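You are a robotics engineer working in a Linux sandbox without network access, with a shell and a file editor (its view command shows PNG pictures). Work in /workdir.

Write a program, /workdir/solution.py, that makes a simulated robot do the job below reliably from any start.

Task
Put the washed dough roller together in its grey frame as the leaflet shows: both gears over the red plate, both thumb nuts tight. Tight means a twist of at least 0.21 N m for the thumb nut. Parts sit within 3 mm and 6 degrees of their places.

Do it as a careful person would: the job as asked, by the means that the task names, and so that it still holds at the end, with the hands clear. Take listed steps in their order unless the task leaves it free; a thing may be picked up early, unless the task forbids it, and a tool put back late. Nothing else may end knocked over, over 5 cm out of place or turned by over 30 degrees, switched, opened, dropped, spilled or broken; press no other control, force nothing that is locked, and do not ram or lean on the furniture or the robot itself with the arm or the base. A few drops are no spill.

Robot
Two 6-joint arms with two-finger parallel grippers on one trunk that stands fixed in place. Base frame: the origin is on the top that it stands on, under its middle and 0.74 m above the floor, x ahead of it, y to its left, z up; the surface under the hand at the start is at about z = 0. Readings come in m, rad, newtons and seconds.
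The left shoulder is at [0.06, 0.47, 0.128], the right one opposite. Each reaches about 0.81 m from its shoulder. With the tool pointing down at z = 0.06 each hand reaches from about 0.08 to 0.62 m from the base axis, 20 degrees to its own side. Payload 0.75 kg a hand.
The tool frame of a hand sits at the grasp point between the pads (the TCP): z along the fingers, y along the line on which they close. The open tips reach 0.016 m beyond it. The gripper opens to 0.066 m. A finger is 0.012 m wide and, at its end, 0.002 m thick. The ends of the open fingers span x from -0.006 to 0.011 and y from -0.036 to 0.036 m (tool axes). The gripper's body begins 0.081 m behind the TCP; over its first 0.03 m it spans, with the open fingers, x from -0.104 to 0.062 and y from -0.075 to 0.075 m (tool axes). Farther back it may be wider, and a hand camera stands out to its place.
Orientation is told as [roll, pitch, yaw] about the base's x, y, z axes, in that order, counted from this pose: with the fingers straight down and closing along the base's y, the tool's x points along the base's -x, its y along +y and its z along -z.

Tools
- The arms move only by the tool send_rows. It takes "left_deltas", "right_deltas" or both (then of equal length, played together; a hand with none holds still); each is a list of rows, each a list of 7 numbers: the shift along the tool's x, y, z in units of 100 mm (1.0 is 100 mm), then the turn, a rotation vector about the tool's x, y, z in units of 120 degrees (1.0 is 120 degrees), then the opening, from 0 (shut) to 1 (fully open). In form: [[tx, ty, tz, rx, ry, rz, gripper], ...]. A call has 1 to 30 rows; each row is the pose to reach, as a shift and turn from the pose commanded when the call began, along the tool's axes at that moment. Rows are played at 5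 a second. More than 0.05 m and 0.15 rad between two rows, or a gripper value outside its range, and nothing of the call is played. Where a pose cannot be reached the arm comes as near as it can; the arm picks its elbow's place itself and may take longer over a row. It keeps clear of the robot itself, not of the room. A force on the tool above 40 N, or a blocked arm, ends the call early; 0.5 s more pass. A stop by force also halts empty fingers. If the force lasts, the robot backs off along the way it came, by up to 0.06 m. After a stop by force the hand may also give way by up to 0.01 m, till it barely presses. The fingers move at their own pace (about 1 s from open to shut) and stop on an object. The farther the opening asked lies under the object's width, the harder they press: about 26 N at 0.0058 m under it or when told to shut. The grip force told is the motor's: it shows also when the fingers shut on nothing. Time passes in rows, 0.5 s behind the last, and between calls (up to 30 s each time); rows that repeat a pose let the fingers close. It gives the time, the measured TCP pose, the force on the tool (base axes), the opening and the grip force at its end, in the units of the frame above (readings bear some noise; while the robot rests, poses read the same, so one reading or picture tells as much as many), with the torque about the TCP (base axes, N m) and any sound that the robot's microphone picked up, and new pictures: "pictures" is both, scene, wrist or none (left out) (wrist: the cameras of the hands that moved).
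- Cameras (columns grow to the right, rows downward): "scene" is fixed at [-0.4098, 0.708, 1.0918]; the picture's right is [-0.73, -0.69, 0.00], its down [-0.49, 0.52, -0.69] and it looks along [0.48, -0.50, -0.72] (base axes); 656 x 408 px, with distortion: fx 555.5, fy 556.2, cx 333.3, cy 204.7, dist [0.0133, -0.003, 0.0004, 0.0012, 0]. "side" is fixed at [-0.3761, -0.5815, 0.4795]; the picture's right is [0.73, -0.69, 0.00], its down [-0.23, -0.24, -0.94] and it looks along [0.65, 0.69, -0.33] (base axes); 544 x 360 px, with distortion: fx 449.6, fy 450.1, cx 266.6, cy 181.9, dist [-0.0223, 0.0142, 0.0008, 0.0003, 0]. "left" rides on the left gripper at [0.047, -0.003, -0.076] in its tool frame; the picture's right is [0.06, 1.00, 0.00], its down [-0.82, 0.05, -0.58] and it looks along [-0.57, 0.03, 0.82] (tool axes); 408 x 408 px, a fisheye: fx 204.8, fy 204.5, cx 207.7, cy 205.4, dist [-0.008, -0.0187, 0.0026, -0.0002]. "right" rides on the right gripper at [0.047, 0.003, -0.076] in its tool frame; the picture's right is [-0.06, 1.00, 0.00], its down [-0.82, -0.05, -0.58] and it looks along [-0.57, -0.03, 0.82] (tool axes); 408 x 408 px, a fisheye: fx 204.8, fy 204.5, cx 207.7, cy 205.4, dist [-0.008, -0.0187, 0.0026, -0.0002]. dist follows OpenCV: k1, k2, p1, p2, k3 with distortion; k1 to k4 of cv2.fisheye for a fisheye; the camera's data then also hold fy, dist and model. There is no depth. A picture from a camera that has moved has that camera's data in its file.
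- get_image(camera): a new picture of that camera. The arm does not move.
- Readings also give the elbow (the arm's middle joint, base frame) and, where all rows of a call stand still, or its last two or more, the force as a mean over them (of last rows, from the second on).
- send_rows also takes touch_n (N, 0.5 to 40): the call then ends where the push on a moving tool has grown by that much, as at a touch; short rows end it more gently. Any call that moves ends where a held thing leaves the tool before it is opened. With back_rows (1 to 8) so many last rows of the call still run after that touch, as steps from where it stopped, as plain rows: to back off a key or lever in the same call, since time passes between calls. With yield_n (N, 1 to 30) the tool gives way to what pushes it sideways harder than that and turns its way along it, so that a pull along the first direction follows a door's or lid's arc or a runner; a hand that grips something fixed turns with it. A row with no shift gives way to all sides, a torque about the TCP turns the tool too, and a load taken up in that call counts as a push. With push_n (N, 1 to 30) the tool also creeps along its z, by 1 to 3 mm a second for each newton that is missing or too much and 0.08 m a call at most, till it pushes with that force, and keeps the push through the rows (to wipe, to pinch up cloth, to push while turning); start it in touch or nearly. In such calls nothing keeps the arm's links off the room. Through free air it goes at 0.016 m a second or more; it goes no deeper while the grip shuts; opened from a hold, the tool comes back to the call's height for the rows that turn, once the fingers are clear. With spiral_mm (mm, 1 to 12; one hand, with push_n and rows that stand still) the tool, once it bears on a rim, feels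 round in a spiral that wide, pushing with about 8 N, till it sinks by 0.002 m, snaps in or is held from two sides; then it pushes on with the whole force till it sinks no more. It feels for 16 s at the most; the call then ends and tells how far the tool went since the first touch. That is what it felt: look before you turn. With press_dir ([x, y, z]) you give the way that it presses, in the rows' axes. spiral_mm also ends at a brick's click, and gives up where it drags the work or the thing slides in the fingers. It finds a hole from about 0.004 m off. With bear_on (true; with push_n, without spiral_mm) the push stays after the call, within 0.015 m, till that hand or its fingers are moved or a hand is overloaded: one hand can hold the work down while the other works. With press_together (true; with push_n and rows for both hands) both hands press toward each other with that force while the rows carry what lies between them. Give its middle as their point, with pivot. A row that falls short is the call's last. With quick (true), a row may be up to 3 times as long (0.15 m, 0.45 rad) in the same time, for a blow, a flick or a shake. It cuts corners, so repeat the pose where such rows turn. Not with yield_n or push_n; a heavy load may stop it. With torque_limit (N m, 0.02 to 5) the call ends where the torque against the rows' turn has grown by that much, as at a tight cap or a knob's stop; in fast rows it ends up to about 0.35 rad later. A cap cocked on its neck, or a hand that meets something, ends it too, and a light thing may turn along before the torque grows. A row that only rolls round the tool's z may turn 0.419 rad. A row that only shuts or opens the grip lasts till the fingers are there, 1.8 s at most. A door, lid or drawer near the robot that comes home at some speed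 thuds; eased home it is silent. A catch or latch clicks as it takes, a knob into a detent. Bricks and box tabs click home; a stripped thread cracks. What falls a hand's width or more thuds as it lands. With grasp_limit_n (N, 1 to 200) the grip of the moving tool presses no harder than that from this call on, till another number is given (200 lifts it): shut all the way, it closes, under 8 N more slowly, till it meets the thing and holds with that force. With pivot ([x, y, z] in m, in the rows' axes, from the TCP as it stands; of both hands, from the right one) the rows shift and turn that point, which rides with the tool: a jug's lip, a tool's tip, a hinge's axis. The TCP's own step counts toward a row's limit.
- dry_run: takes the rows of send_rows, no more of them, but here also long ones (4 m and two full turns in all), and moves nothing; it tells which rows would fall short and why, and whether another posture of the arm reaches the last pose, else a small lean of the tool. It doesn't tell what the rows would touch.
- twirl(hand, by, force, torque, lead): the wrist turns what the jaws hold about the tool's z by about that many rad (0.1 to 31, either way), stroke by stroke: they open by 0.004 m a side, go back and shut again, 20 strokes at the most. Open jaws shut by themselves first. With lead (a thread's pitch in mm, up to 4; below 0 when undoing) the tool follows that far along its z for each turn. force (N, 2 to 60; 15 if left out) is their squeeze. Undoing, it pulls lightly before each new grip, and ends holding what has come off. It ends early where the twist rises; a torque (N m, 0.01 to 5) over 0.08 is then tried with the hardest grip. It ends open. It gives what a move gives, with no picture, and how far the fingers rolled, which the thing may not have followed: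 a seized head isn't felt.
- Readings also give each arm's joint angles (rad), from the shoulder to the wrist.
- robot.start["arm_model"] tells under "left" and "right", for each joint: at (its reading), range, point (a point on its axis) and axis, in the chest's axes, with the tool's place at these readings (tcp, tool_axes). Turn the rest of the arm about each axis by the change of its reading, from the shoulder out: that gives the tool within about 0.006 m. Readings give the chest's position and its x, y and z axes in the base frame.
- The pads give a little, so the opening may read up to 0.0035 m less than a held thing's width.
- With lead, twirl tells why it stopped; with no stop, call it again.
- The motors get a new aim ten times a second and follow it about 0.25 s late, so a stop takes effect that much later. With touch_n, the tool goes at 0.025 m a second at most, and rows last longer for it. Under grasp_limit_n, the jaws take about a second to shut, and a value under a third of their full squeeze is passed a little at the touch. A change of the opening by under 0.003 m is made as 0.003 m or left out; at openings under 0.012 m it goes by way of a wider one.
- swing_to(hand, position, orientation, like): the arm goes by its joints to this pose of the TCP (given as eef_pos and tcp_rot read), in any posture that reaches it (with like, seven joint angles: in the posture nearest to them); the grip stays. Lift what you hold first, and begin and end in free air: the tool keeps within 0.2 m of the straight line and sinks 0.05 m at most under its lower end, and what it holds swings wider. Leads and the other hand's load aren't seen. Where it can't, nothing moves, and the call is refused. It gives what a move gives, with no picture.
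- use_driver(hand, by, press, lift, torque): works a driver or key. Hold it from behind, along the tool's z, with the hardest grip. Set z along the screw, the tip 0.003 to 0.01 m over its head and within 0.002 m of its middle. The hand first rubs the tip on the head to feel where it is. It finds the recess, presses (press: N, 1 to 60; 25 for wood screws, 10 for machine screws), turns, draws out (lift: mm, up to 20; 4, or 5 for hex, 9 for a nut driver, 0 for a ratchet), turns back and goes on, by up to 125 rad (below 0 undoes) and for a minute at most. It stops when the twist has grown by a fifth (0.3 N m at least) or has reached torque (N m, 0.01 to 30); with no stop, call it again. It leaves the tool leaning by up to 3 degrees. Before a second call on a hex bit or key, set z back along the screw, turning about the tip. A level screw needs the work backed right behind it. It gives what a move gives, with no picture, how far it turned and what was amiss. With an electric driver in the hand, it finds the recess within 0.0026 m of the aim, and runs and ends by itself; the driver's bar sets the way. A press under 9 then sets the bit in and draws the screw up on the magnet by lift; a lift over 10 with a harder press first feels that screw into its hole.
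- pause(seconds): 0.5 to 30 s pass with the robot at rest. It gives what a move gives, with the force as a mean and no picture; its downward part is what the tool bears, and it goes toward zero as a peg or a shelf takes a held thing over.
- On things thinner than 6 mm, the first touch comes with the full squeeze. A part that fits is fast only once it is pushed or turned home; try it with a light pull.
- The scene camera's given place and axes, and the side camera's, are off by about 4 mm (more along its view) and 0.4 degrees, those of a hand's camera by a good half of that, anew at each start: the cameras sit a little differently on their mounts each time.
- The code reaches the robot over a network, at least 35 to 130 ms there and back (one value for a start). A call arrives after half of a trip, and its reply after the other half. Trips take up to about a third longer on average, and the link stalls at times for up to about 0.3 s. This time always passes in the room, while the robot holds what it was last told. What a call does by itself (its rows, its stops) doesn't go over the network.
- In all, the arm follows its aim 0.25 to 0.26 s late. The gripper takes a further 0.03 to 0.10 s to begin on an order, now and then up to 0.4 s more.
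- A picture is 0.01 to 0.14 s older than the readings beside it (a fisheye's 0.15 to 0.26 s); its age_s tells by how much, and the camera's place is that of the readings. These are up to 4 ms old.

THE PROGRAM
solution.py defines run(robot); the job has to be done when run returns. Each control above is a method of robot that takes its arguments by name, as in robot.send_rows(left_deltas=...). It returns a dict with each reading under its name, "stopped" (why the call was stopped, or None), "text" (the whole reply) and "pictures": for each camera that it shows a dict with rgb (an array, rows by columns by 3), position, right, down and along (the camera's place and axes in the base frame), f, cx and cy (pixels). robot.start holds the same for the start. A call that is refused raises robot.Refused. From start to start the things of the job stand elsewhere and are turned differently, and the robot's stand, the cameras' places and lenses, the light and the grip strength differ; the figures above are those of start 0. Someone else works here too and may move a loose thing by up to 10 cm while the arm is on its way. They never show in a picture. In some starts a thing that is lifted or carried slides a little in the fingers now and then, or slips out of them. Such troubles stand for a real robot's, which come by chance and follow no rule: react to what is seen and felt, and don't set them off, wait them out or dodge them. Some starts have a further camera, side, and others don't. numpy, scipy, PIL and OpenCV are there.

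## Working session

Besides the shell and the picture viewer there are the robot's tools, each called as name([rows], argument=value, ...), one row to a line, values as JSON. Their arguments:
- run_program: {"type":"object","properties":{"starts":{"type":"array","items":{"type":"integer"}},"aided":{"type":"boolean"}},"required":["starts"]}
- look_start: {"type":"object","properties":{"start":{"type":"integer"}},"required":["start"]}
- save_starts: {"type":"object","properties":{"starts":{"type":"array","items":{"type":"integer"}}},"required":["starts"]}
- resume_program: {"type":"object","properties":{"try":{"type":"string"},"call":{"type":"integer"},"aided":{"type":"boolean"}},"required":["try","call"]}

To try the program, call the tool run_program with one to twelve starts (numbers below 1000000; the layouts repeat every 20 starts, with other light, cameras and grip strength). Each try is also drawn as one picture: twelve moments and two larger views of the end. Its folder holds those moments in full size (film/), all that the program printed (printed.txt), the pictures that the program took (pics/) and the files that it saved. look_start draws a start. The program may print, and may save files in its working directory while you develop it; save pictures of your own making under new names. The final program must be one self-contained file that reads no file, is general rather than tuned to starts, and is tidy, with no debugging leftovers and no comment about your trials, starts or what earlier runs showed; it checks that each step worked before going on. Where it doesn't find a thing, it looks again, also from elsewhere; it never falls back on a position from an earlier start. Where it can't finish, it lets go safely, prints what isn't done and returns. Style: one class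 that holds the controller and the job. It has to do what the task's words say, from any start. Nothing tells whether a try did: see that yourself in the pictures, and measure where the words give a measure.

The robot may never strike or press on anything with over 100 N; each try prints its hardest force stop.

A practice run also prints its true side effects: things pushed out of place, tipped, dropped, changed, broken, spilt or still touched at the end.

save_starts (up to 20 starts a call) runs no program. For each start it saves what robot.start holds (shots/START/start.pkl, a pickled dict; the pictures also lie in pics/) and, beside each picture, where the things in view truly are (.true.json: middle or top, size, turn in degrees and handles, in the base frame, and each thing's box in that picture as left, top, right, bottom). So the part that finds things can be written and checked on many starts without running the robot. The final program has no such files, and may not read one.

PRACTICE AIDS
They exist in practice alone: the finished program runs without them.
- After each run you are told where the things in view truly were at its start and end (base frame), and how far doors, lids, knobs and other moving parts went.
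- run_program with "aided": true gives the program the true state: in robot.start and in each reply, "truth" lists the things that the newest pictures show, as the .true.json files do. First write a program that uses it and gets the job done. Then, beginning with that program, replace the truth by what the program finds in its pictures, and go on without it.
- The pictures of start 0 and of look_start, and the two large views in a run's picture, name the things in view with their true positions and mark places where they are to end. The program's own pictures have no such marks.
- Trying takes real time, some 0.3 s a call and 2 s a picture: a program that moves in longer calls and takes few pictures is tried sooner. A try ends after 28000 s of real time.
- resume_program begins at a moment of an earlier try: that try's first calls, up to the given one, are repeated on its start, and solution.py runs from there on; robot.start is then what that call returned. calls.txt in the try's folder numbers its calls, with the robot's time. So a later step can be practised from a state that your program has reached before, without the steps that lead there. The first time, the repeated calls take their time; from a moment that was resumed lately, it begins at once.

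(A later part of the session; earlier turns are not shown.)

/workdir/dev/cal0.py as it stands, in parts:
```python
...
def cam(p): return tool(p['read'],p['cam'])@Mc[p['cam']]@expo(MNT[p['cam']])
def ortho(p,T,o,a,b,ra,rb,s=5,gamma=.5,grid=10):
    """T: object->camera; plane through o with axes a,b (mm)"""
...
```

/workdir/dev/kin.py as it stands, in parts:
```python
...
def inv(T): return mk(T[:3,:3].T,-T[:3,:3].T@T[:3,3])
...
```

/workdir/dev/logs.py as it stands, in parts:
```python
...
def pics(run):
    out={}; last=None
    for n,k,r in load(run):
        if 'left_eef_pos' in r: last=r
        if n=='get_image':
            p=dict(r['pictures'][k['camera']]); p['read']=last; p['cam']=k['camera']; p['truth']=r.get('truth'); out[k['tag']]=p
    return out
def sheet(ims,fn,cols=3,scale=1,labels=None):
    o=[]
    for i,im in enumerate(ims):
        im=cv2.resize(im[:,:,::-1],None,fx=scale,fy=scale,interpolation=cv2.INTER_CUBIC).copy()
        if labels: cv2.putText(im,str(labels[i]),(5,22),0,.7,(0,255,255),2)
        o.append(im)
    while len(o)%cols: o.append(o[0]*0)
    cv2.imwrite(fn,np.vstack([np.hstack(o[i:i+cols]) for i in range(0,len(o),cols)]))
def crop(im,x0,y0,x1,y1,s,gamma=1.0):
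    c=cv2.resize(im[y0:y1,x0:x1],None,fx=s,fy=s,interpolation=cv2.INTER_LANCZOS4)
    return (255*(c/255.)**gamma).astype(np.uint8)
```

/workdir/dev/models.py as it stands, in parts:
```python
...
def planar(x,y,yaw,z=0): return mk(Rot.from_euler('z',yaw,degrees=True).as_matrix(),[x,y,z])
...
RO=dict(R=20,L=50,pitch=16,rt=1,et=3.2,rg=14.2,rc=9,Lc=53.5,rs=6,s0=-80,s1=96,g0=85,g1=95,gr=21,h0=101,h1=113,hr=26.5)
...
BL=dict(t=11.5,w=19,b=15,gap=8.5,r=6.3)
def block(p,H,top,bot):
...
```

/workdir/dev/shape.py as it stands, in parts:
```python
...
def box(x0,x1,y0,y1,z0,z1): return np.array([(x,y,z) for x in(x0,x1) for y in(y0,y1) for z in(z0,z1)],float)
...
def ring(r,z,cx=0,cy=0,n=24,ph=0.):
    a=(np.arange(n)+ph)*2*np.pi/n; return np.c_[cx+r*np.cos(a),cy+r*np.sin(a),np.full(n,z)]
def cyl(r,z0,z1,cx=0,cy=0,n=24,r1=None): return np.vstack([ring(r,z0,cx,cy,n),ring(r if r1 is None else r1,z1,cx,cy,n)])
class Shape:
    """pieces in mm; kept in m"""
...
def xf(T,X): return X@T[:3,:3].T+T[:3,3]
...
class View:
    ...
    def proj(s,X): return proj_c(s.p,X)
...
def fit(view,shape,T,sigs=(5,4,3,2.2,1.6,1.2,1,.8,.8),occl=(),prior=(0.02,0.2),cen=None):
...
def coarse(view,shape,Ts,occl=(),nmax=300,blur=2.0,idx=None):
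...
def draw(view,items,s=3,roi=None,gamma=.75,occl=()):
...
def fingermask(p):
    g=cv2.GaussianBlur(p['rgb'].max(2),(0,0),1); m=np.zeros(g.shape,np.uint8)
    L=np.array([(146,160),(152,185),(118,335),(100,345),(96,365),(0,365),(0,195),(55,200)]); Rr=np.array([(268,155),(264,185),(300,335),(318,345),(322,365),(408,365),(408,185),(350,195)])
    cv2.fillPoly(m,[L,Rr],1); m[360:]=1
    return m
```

View /workdir/v/a.png

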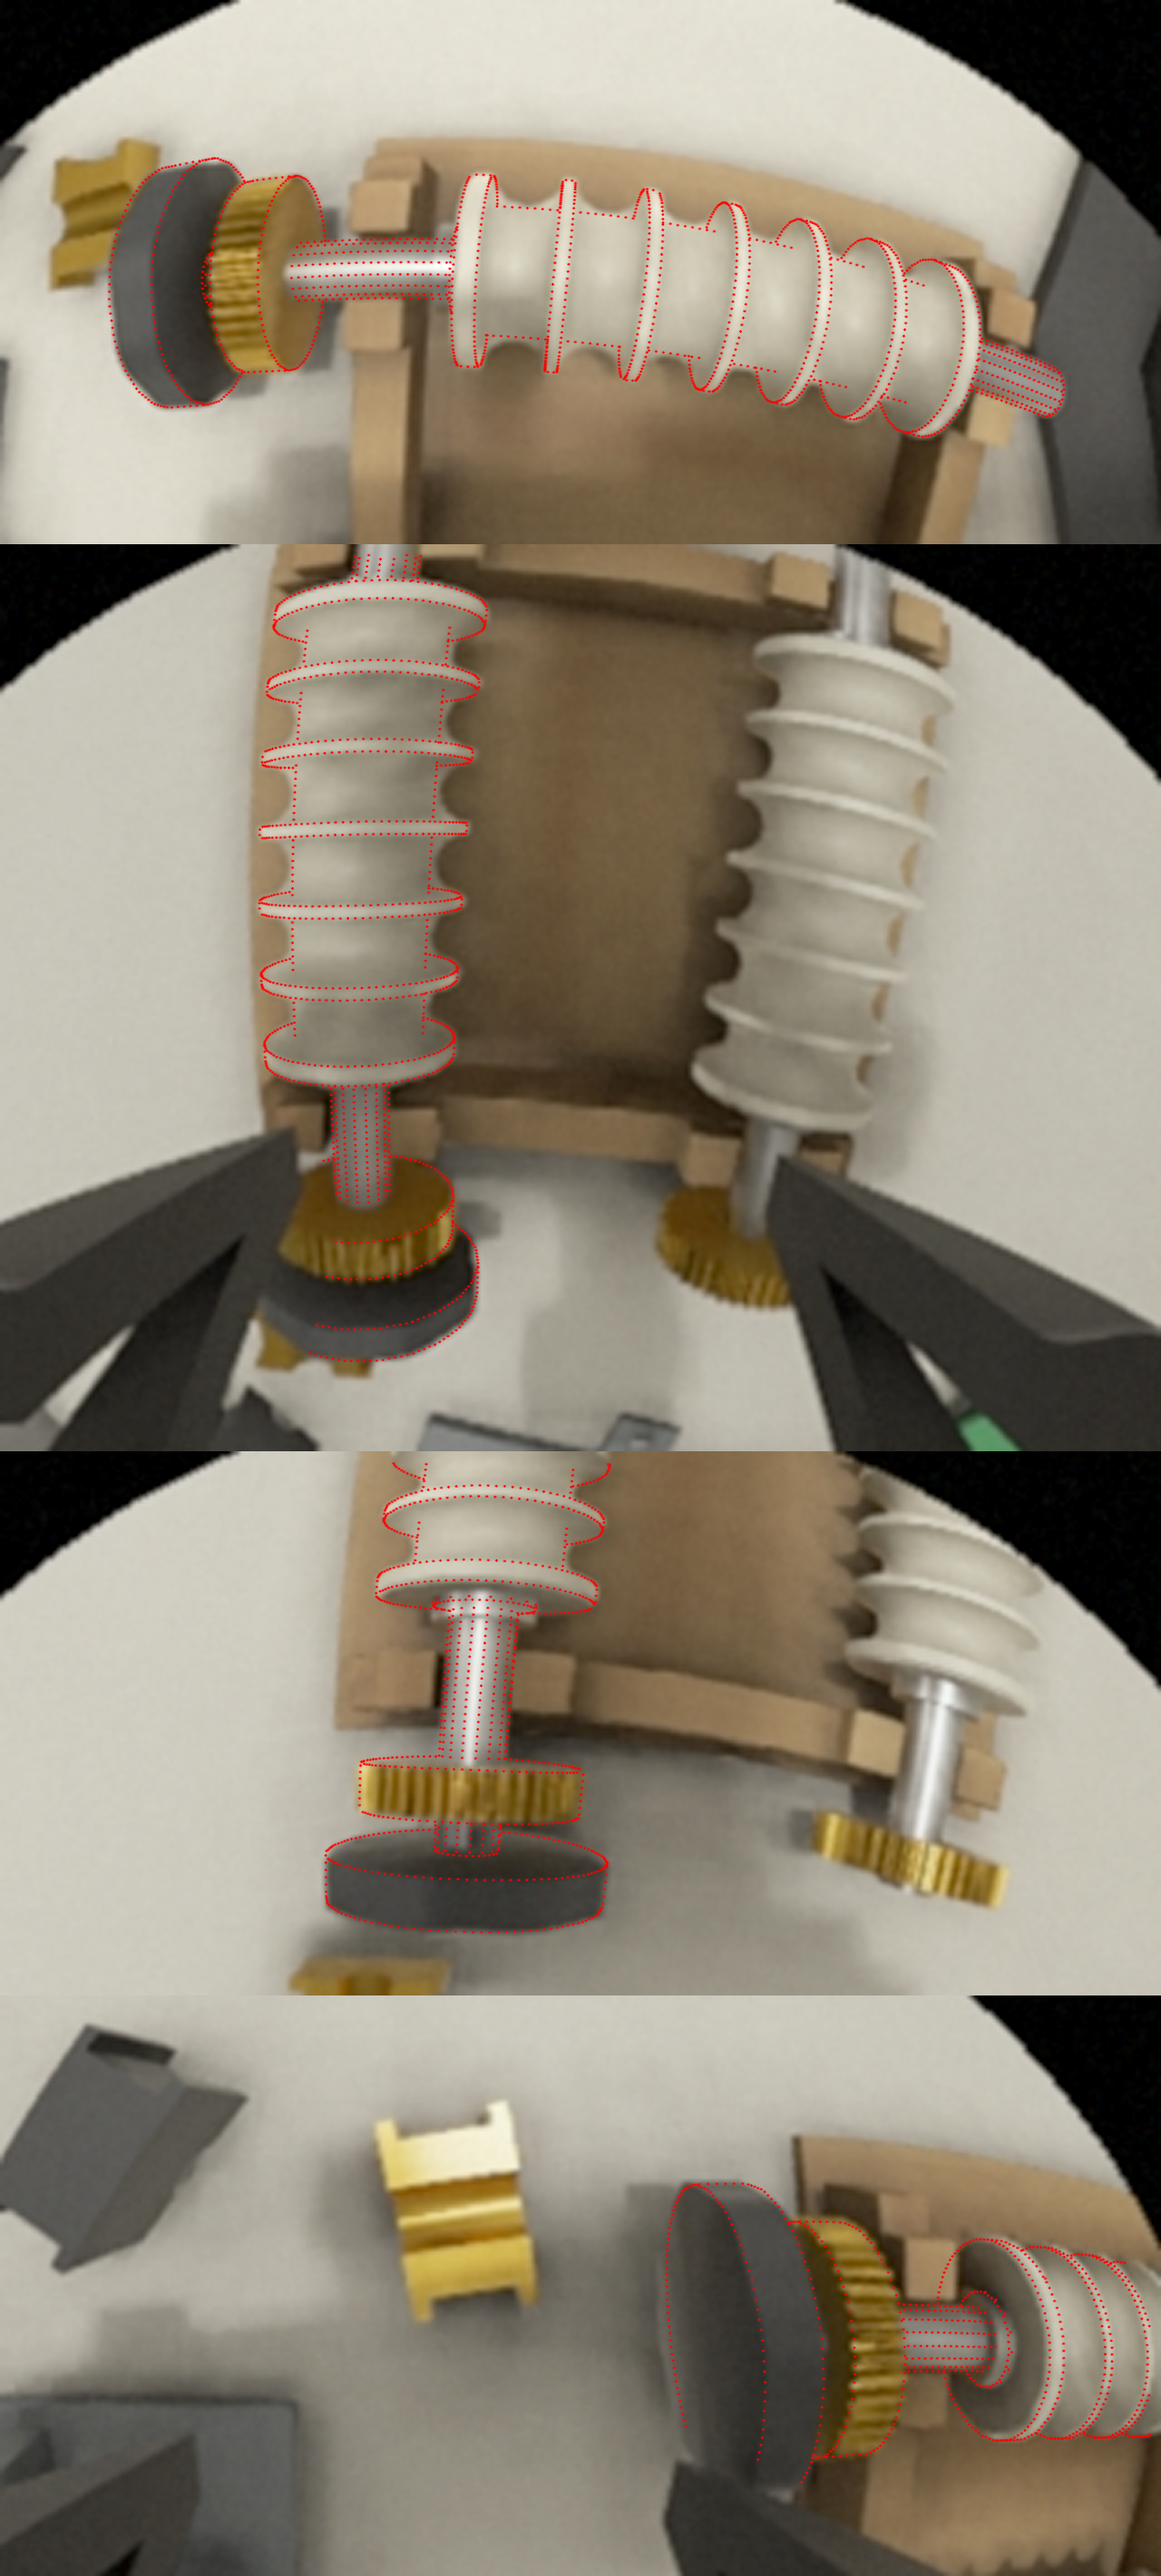

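```bash
cd /workdir/dev; cat > t8.py <<'E'
from cal0 import *
P=pics(3); P4=pics(4)
ims=[]
for t in('R16','L13'):
    p=P[t]; T=inv(cam(p))@planar(.412,-.015,-87,.012)
    ims.append(ortho(p,T,(0,0,0),(1,0,0),(0,1,0),(-90,90),(-50,50),s=5,gamma=.55))
sheet(ims,'../v/a.png',2)
k=['P0','P1','P2','P3','P5','P6','P7','P8']
sheet([P4[t]['rgb'][:260] for t in k],'../v/b.png',4,1.2,k)
E
python t8.py
```

```text
(no output)
```

View /workdir/v/a.png

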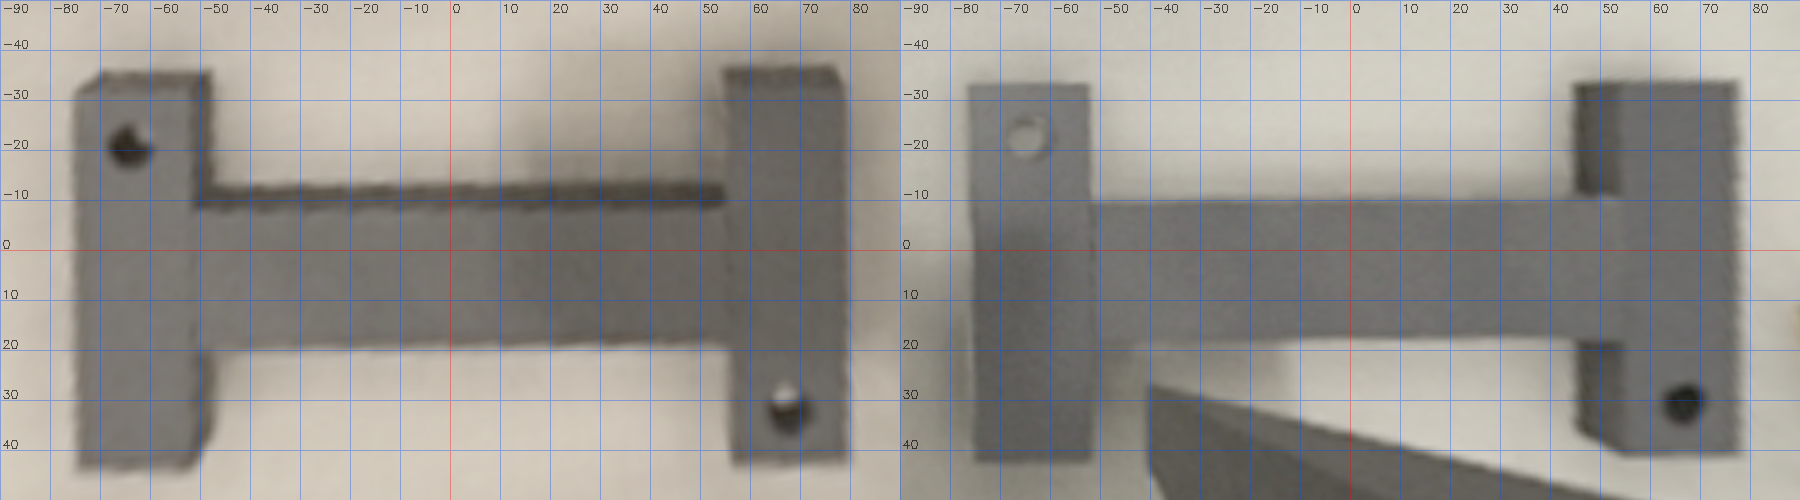

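View /workdir/v/b.png

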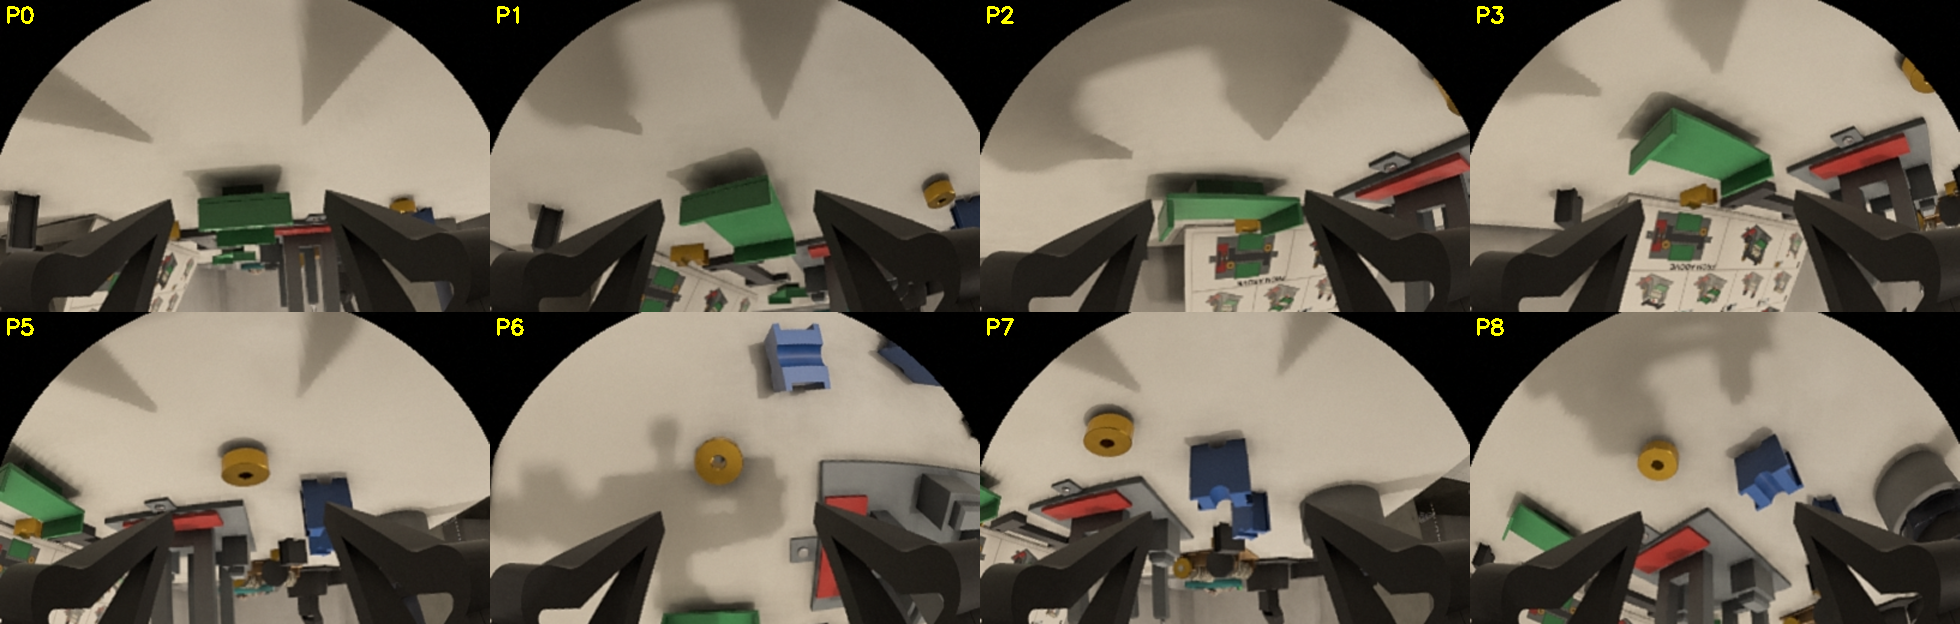

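```bash
cd /workdir/dev; cat > t8.py <<'E'
from cal0 import *
P=pics(3); P4=pics(4)
sheet([crop(P4['P0']['rgb'],140,125,280,215,6,.5),crop(P4['P2']['rgb'],135,125,275,215,6,.5),crop(P4['P3']['rgb'],120,70,260,160,6,.5),crop(P4['P7']['rgb'],80,70,220,160,6,.6),crop(P4['P6']['rgb'],160,0,300,90,6,.7),crop(P4['P6']['rgb'],120,80,260,170,6,.7)],'../v/a.png',2)
E
python t8.py
```

```text
(no output)
```

View /workdir/v/a.png

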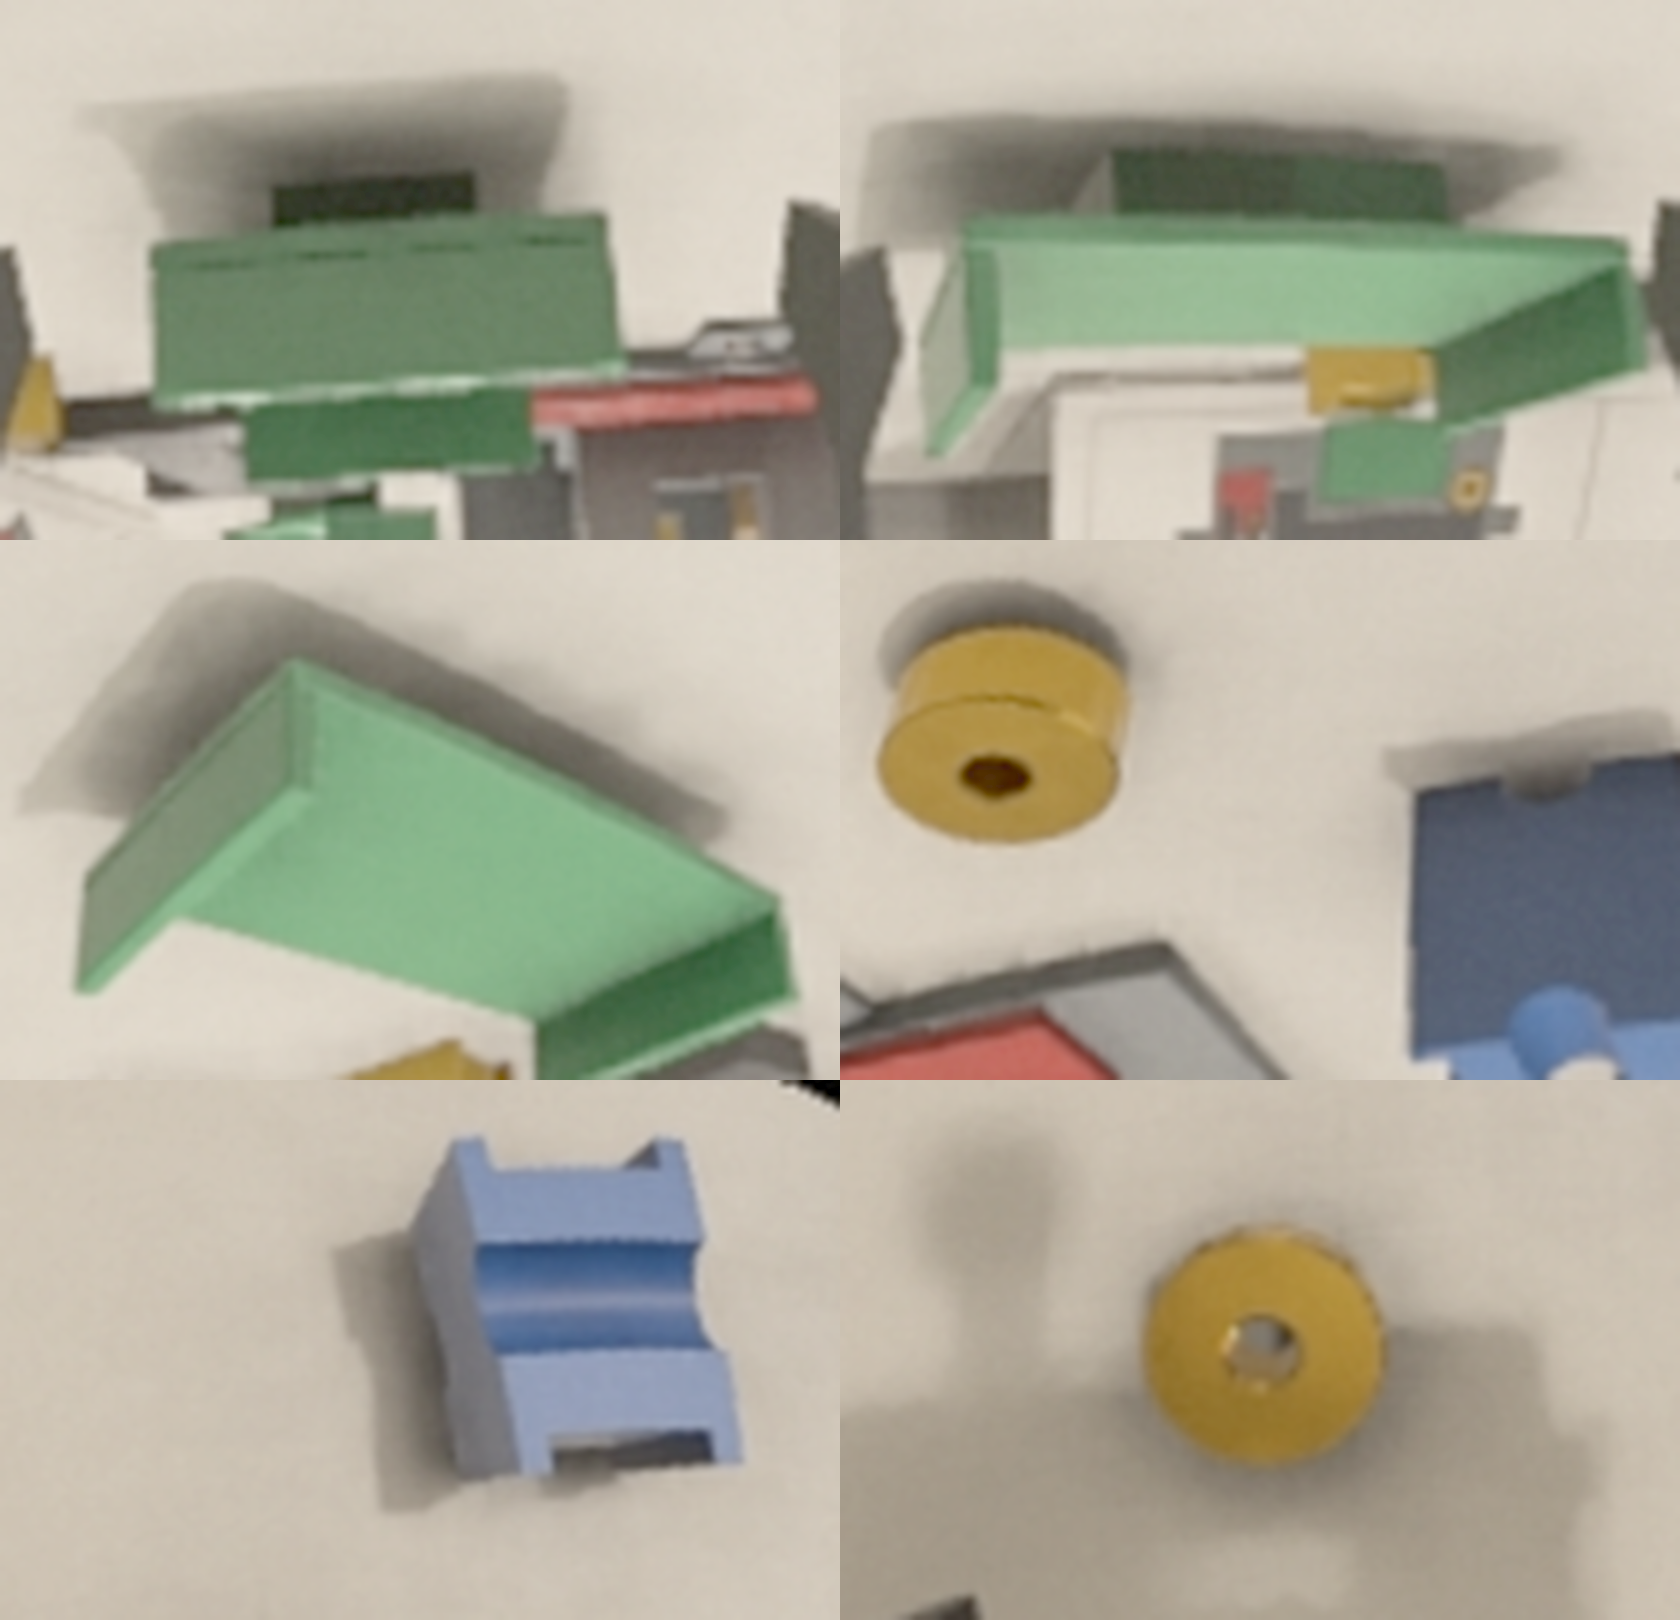

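```bash
cd /workdir/dev; cat >> models.py <<'E'
RO.update(R=20.1,L=48.6,pitch=15.33,rt=1.15,et=3.9,rg=14,rc=9.3,Lc=53,rs=6,s0=-83,s1=93,g0=83.2,g1=92.6,gr=21,h0=100.5,h1=110,hr=27.5)
CH=dict(x=46,y=28,f0=15,f1=18,H=34,wi=43,sx=23.5,sy=13.5)
def chute(p):
    g=type('G',(),p); return [box(-g.x,g.x,-g.y,g.y,g.f0,g.f1),box(g.wi,g.x,-g.y,g.y,g.f1,g.H),box(-g.x,-g.wi,-g.y,g.y,g.f1,g.H),box(-g.sx,g.sx,-g.sy,g.sy,0,g.f0)]
BR=dict(x1=77,x0=53,y=38,m=14,H=12,hx=65,hy=26.5,hr=4.5)
def bridge(p):
    g=type('G',(),p); return [box(g.x0,g.x1,-g.y,g.y,0,g.H),box(-g.x1,-g.x0,-g.y,g.y,0,g.H),box(-g.x0,g.x0,-g.m,g.m,0,g.H)]
def loop(r,z,cx=0,cy=0):
    a=ring(r,z,cx,cy); return np.vstack([a,a[:1]])
def bridge_l(p):
    g=type('G',(),p); return [loop(g.hr,g.H+.02,s*g.hx,s*g.hy) for s in(1,-1)]
NU=dict(R=15,H=16,r=4.5)
def nut(p): return [cyl(p['R'],0,p['H'],n=32)]
def nut_l(p): return [loop(p['r'],p['H']+.02)]
E
cat > t9.py <<'E'
from cal0 import *; from ba import *
P=pics(3); P.update(pics(4)); ims=[]; res=[]
def V(p): return View(p,fingermask(p))
def go(name,fn,par,free,L,lines=None):
    obs=[]; S=Shape(fn(par),1,lines(par) if lines else ())
    for pose_,tags in L:
      for t in tags:
        p=P[t]; v=V(p); Ci=inv(cam(p)); x,y,a=pose_
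        H=np.array([Ci@planar(x+.004+dx,y+dy,a) for dx in np.arange(-.006,.0061,.001) for dy in np.arange(-.006,.0061,.001)])
        T=H[coarse(v,S,H,blur=1).argmax()]
        T,q=fit(v,S,T,sigs=(2,1.5,1.2,1,.8,.8),prior=(.005,.01)); print(t,round(q,2),end='; ')
        if q>.5: obs.append([v,T,(),t,pose_])
    o3=[o[:3] for o in obs]
    par=ba(fn,par,free,o3,sigs=(1.5,1.2,1,.8,.7,.7,.6,.6),step=1,lines=lines,pprior=(.01,.02))
    S=Shape(fn(par),1,lines(par) if lines else ())
    for o,oo in zip(o3,obs):
        c=o[0].proj(xf(o[1],np.array([[0,0,.015]])))[0].astype(int); x0=np.clip(c[0]-45,0,318);y0=np.clip(c[1]-45,0,318)
        ims.append(draw(o[0],[(S,o[1],(255,0,0))],3,(x0,y0,x0+90,y0+90),.6)); res.append((name,oo[3],oo[4],o[1]))
go('lower',lambda p:block(p,18,1,0),dict(BL,H=18),['t','b','gap','r','H'],[((.151,.135,105),['L10','L11','L1','L9']),((.443,-.132,74),['R11','R16','R9'])])
go('middle',lambda p:block(p,41,1,1),dict(BL,H=41),['t','b','gap','r','H'],[((.127,-.113,94),['P6','P7','P8','R4','R5']),((.109,-.023,-29),['R4','L11','R5'])])
go('upper',lambda p:block(p,38,0,1),dict(BL,H=38),['t','b','gap','r','H'],[((.138,.071,54),['L10','L11','L1']),((.512,-.27,116),['P10','P11','P0','P1'])])
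go('chute',chute,CH,['y','f0','f1','H','wi','sx','sy'],[((.35,-.195,-93),['P0','P1','P2','P3','R6','R11','R15']),((.396,.149,-129),['L5','L12','L13'])])
go('bridge',bridge,BR,['x0','y','m','H','hx','hy','hr'],[((.412,-.015,-87),['R16','R12','R13','L13','R15','L12'])],bridge_l)
go('nut',nut,NU,['H','r'],[((.188,-.162,0),['P5','P6','P7','P8','R5','R6','R7'])],nut_l)
sheet(ims,'../v/a.png',7); pickle.dump(res,open('parts0.pkl','wb'))
E
python t9.py
```

```text
L10 0.75; L11 0.76; L1 0.73; L9 0.7; R11 0.76; R16 0.65; R9 0.66; 0.676 t=11.54(0.04) b=14.92(0.05) gap=8.29(0.06) r=6.48(0.03) H=18.09(0.21)
P6 0.73; P7 0.74; P8 0.73; R4 0.71; R5 0.7; R4 0.74; L11 0.71; R5 0.7; 0.695 t=11.50(0.03) b=14.99(0.04) gap=8.60(0.04) r=6.48(0.03) H=40.87(0.14)
L10 0.82; L11 0.81; L1 0.8; P10 0.81; P11 0.79; P0 0.69; P1 0.58; 0.731 t=11.35(0.04) b=14.96(0.05) gap=8.51(0.04) r=6.49(0.15) H=38.13(0.16)
P0 0.8; P1 0.76; P2 0.82; P3 0.79; R6 0.74; R11 0.81; R15 0.8; L5 0.77; L12 0.76; L13 0.78; 0.773 y=27.82(0.03) f0=14.28(0.09) f1=17.69(0.09) H=33.18(0.10) wi=42.42(0.03) sx=24.56(0.13) sy=14.32(0.12)
R16 0.83; R12 0.79; R13 0.78; L13 0.79; R15 0.84; L12 0.83; 0.8 x0=53.29(0.05) y=37.82(0.05) m=13.86(0.03) H=11.02(0.10) hx=64.99(0.08) hy=26.79(0.08) hr=4.45(0.05)
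P5 0.73; P6 0.75; P7 0.78; P8 0.74; R5 0.8; R6 0.75; R7 0.8; 0.786 H=18.45(0.12) r=4.24(0.05)
```

View /workdir/v/a.png

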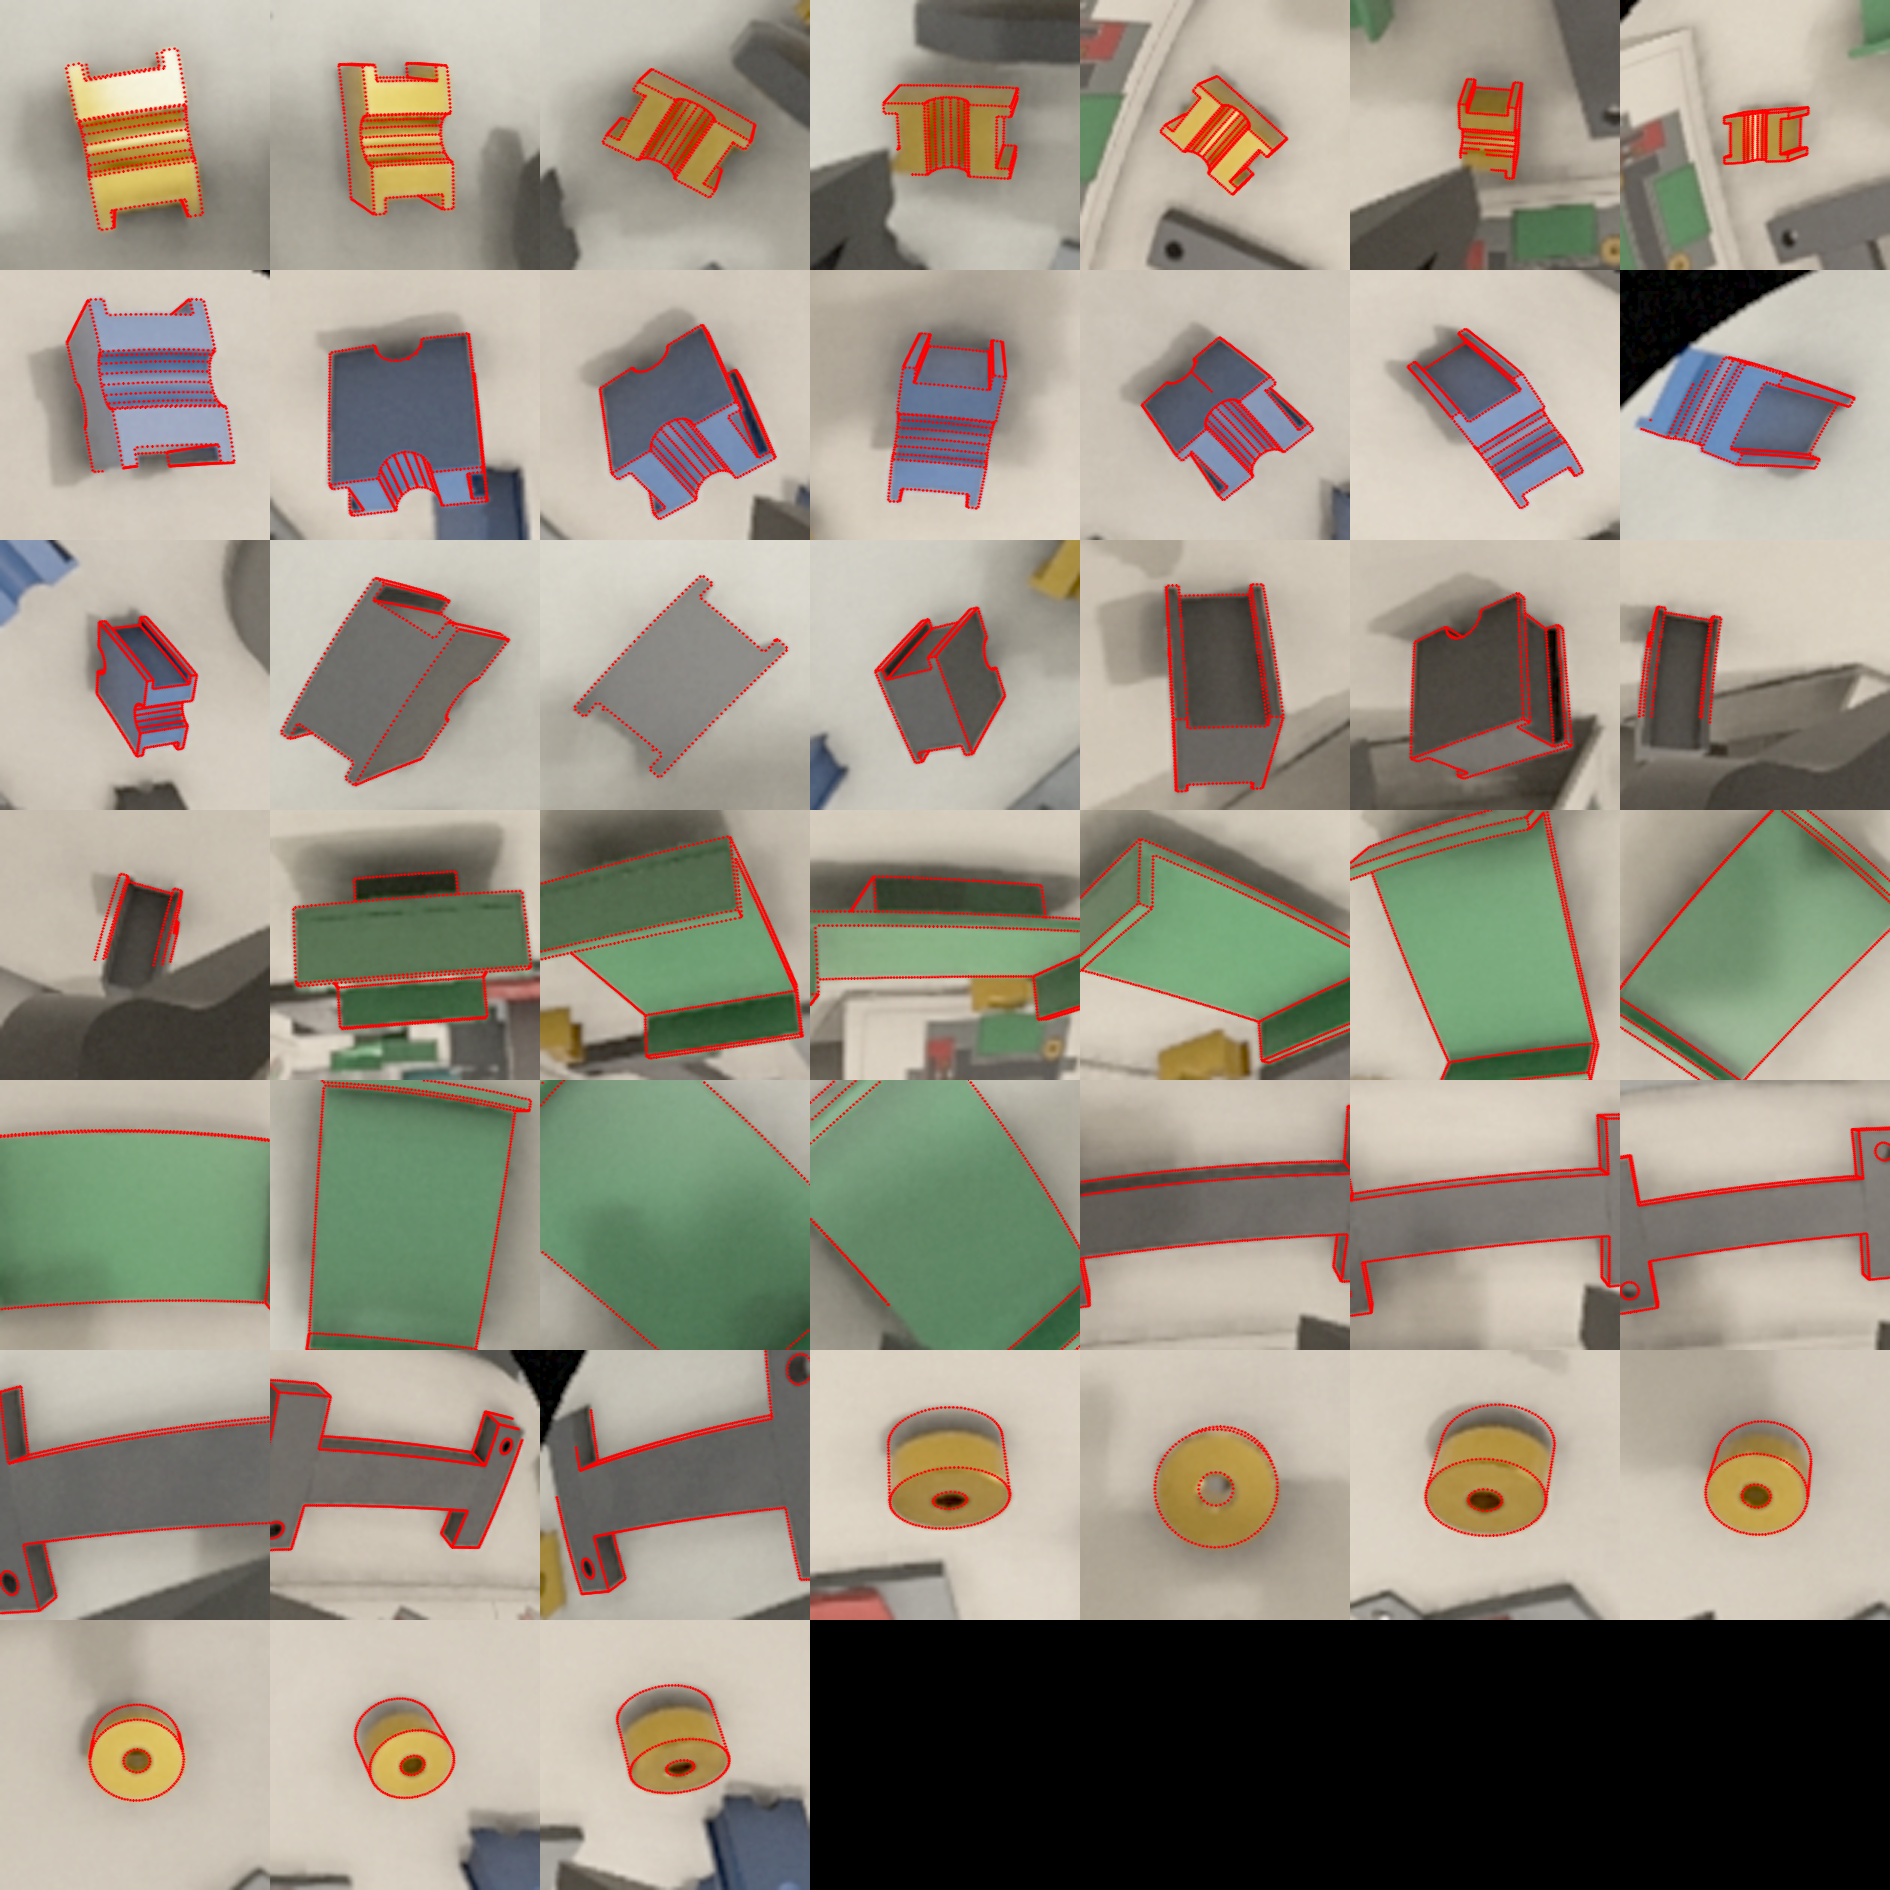

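```bash
cd /workdir/dev; cat > t8.py <<'E'
from cal0 import *
P4=pics(4)
sheet([crop(P4[t]['rgb'],0,130,408,408,2.5,.45) for t in('F1','F0.5','F0.25','F0')],'../v/a.png',2)
for t in('F1','F0.75','F0.5','F0.25','F0'): print(P4[t]['read']['right_gripper_width'])
E
python t8.py
```

```text
0.0659
0.0499
0.033
0.017
0.0
```

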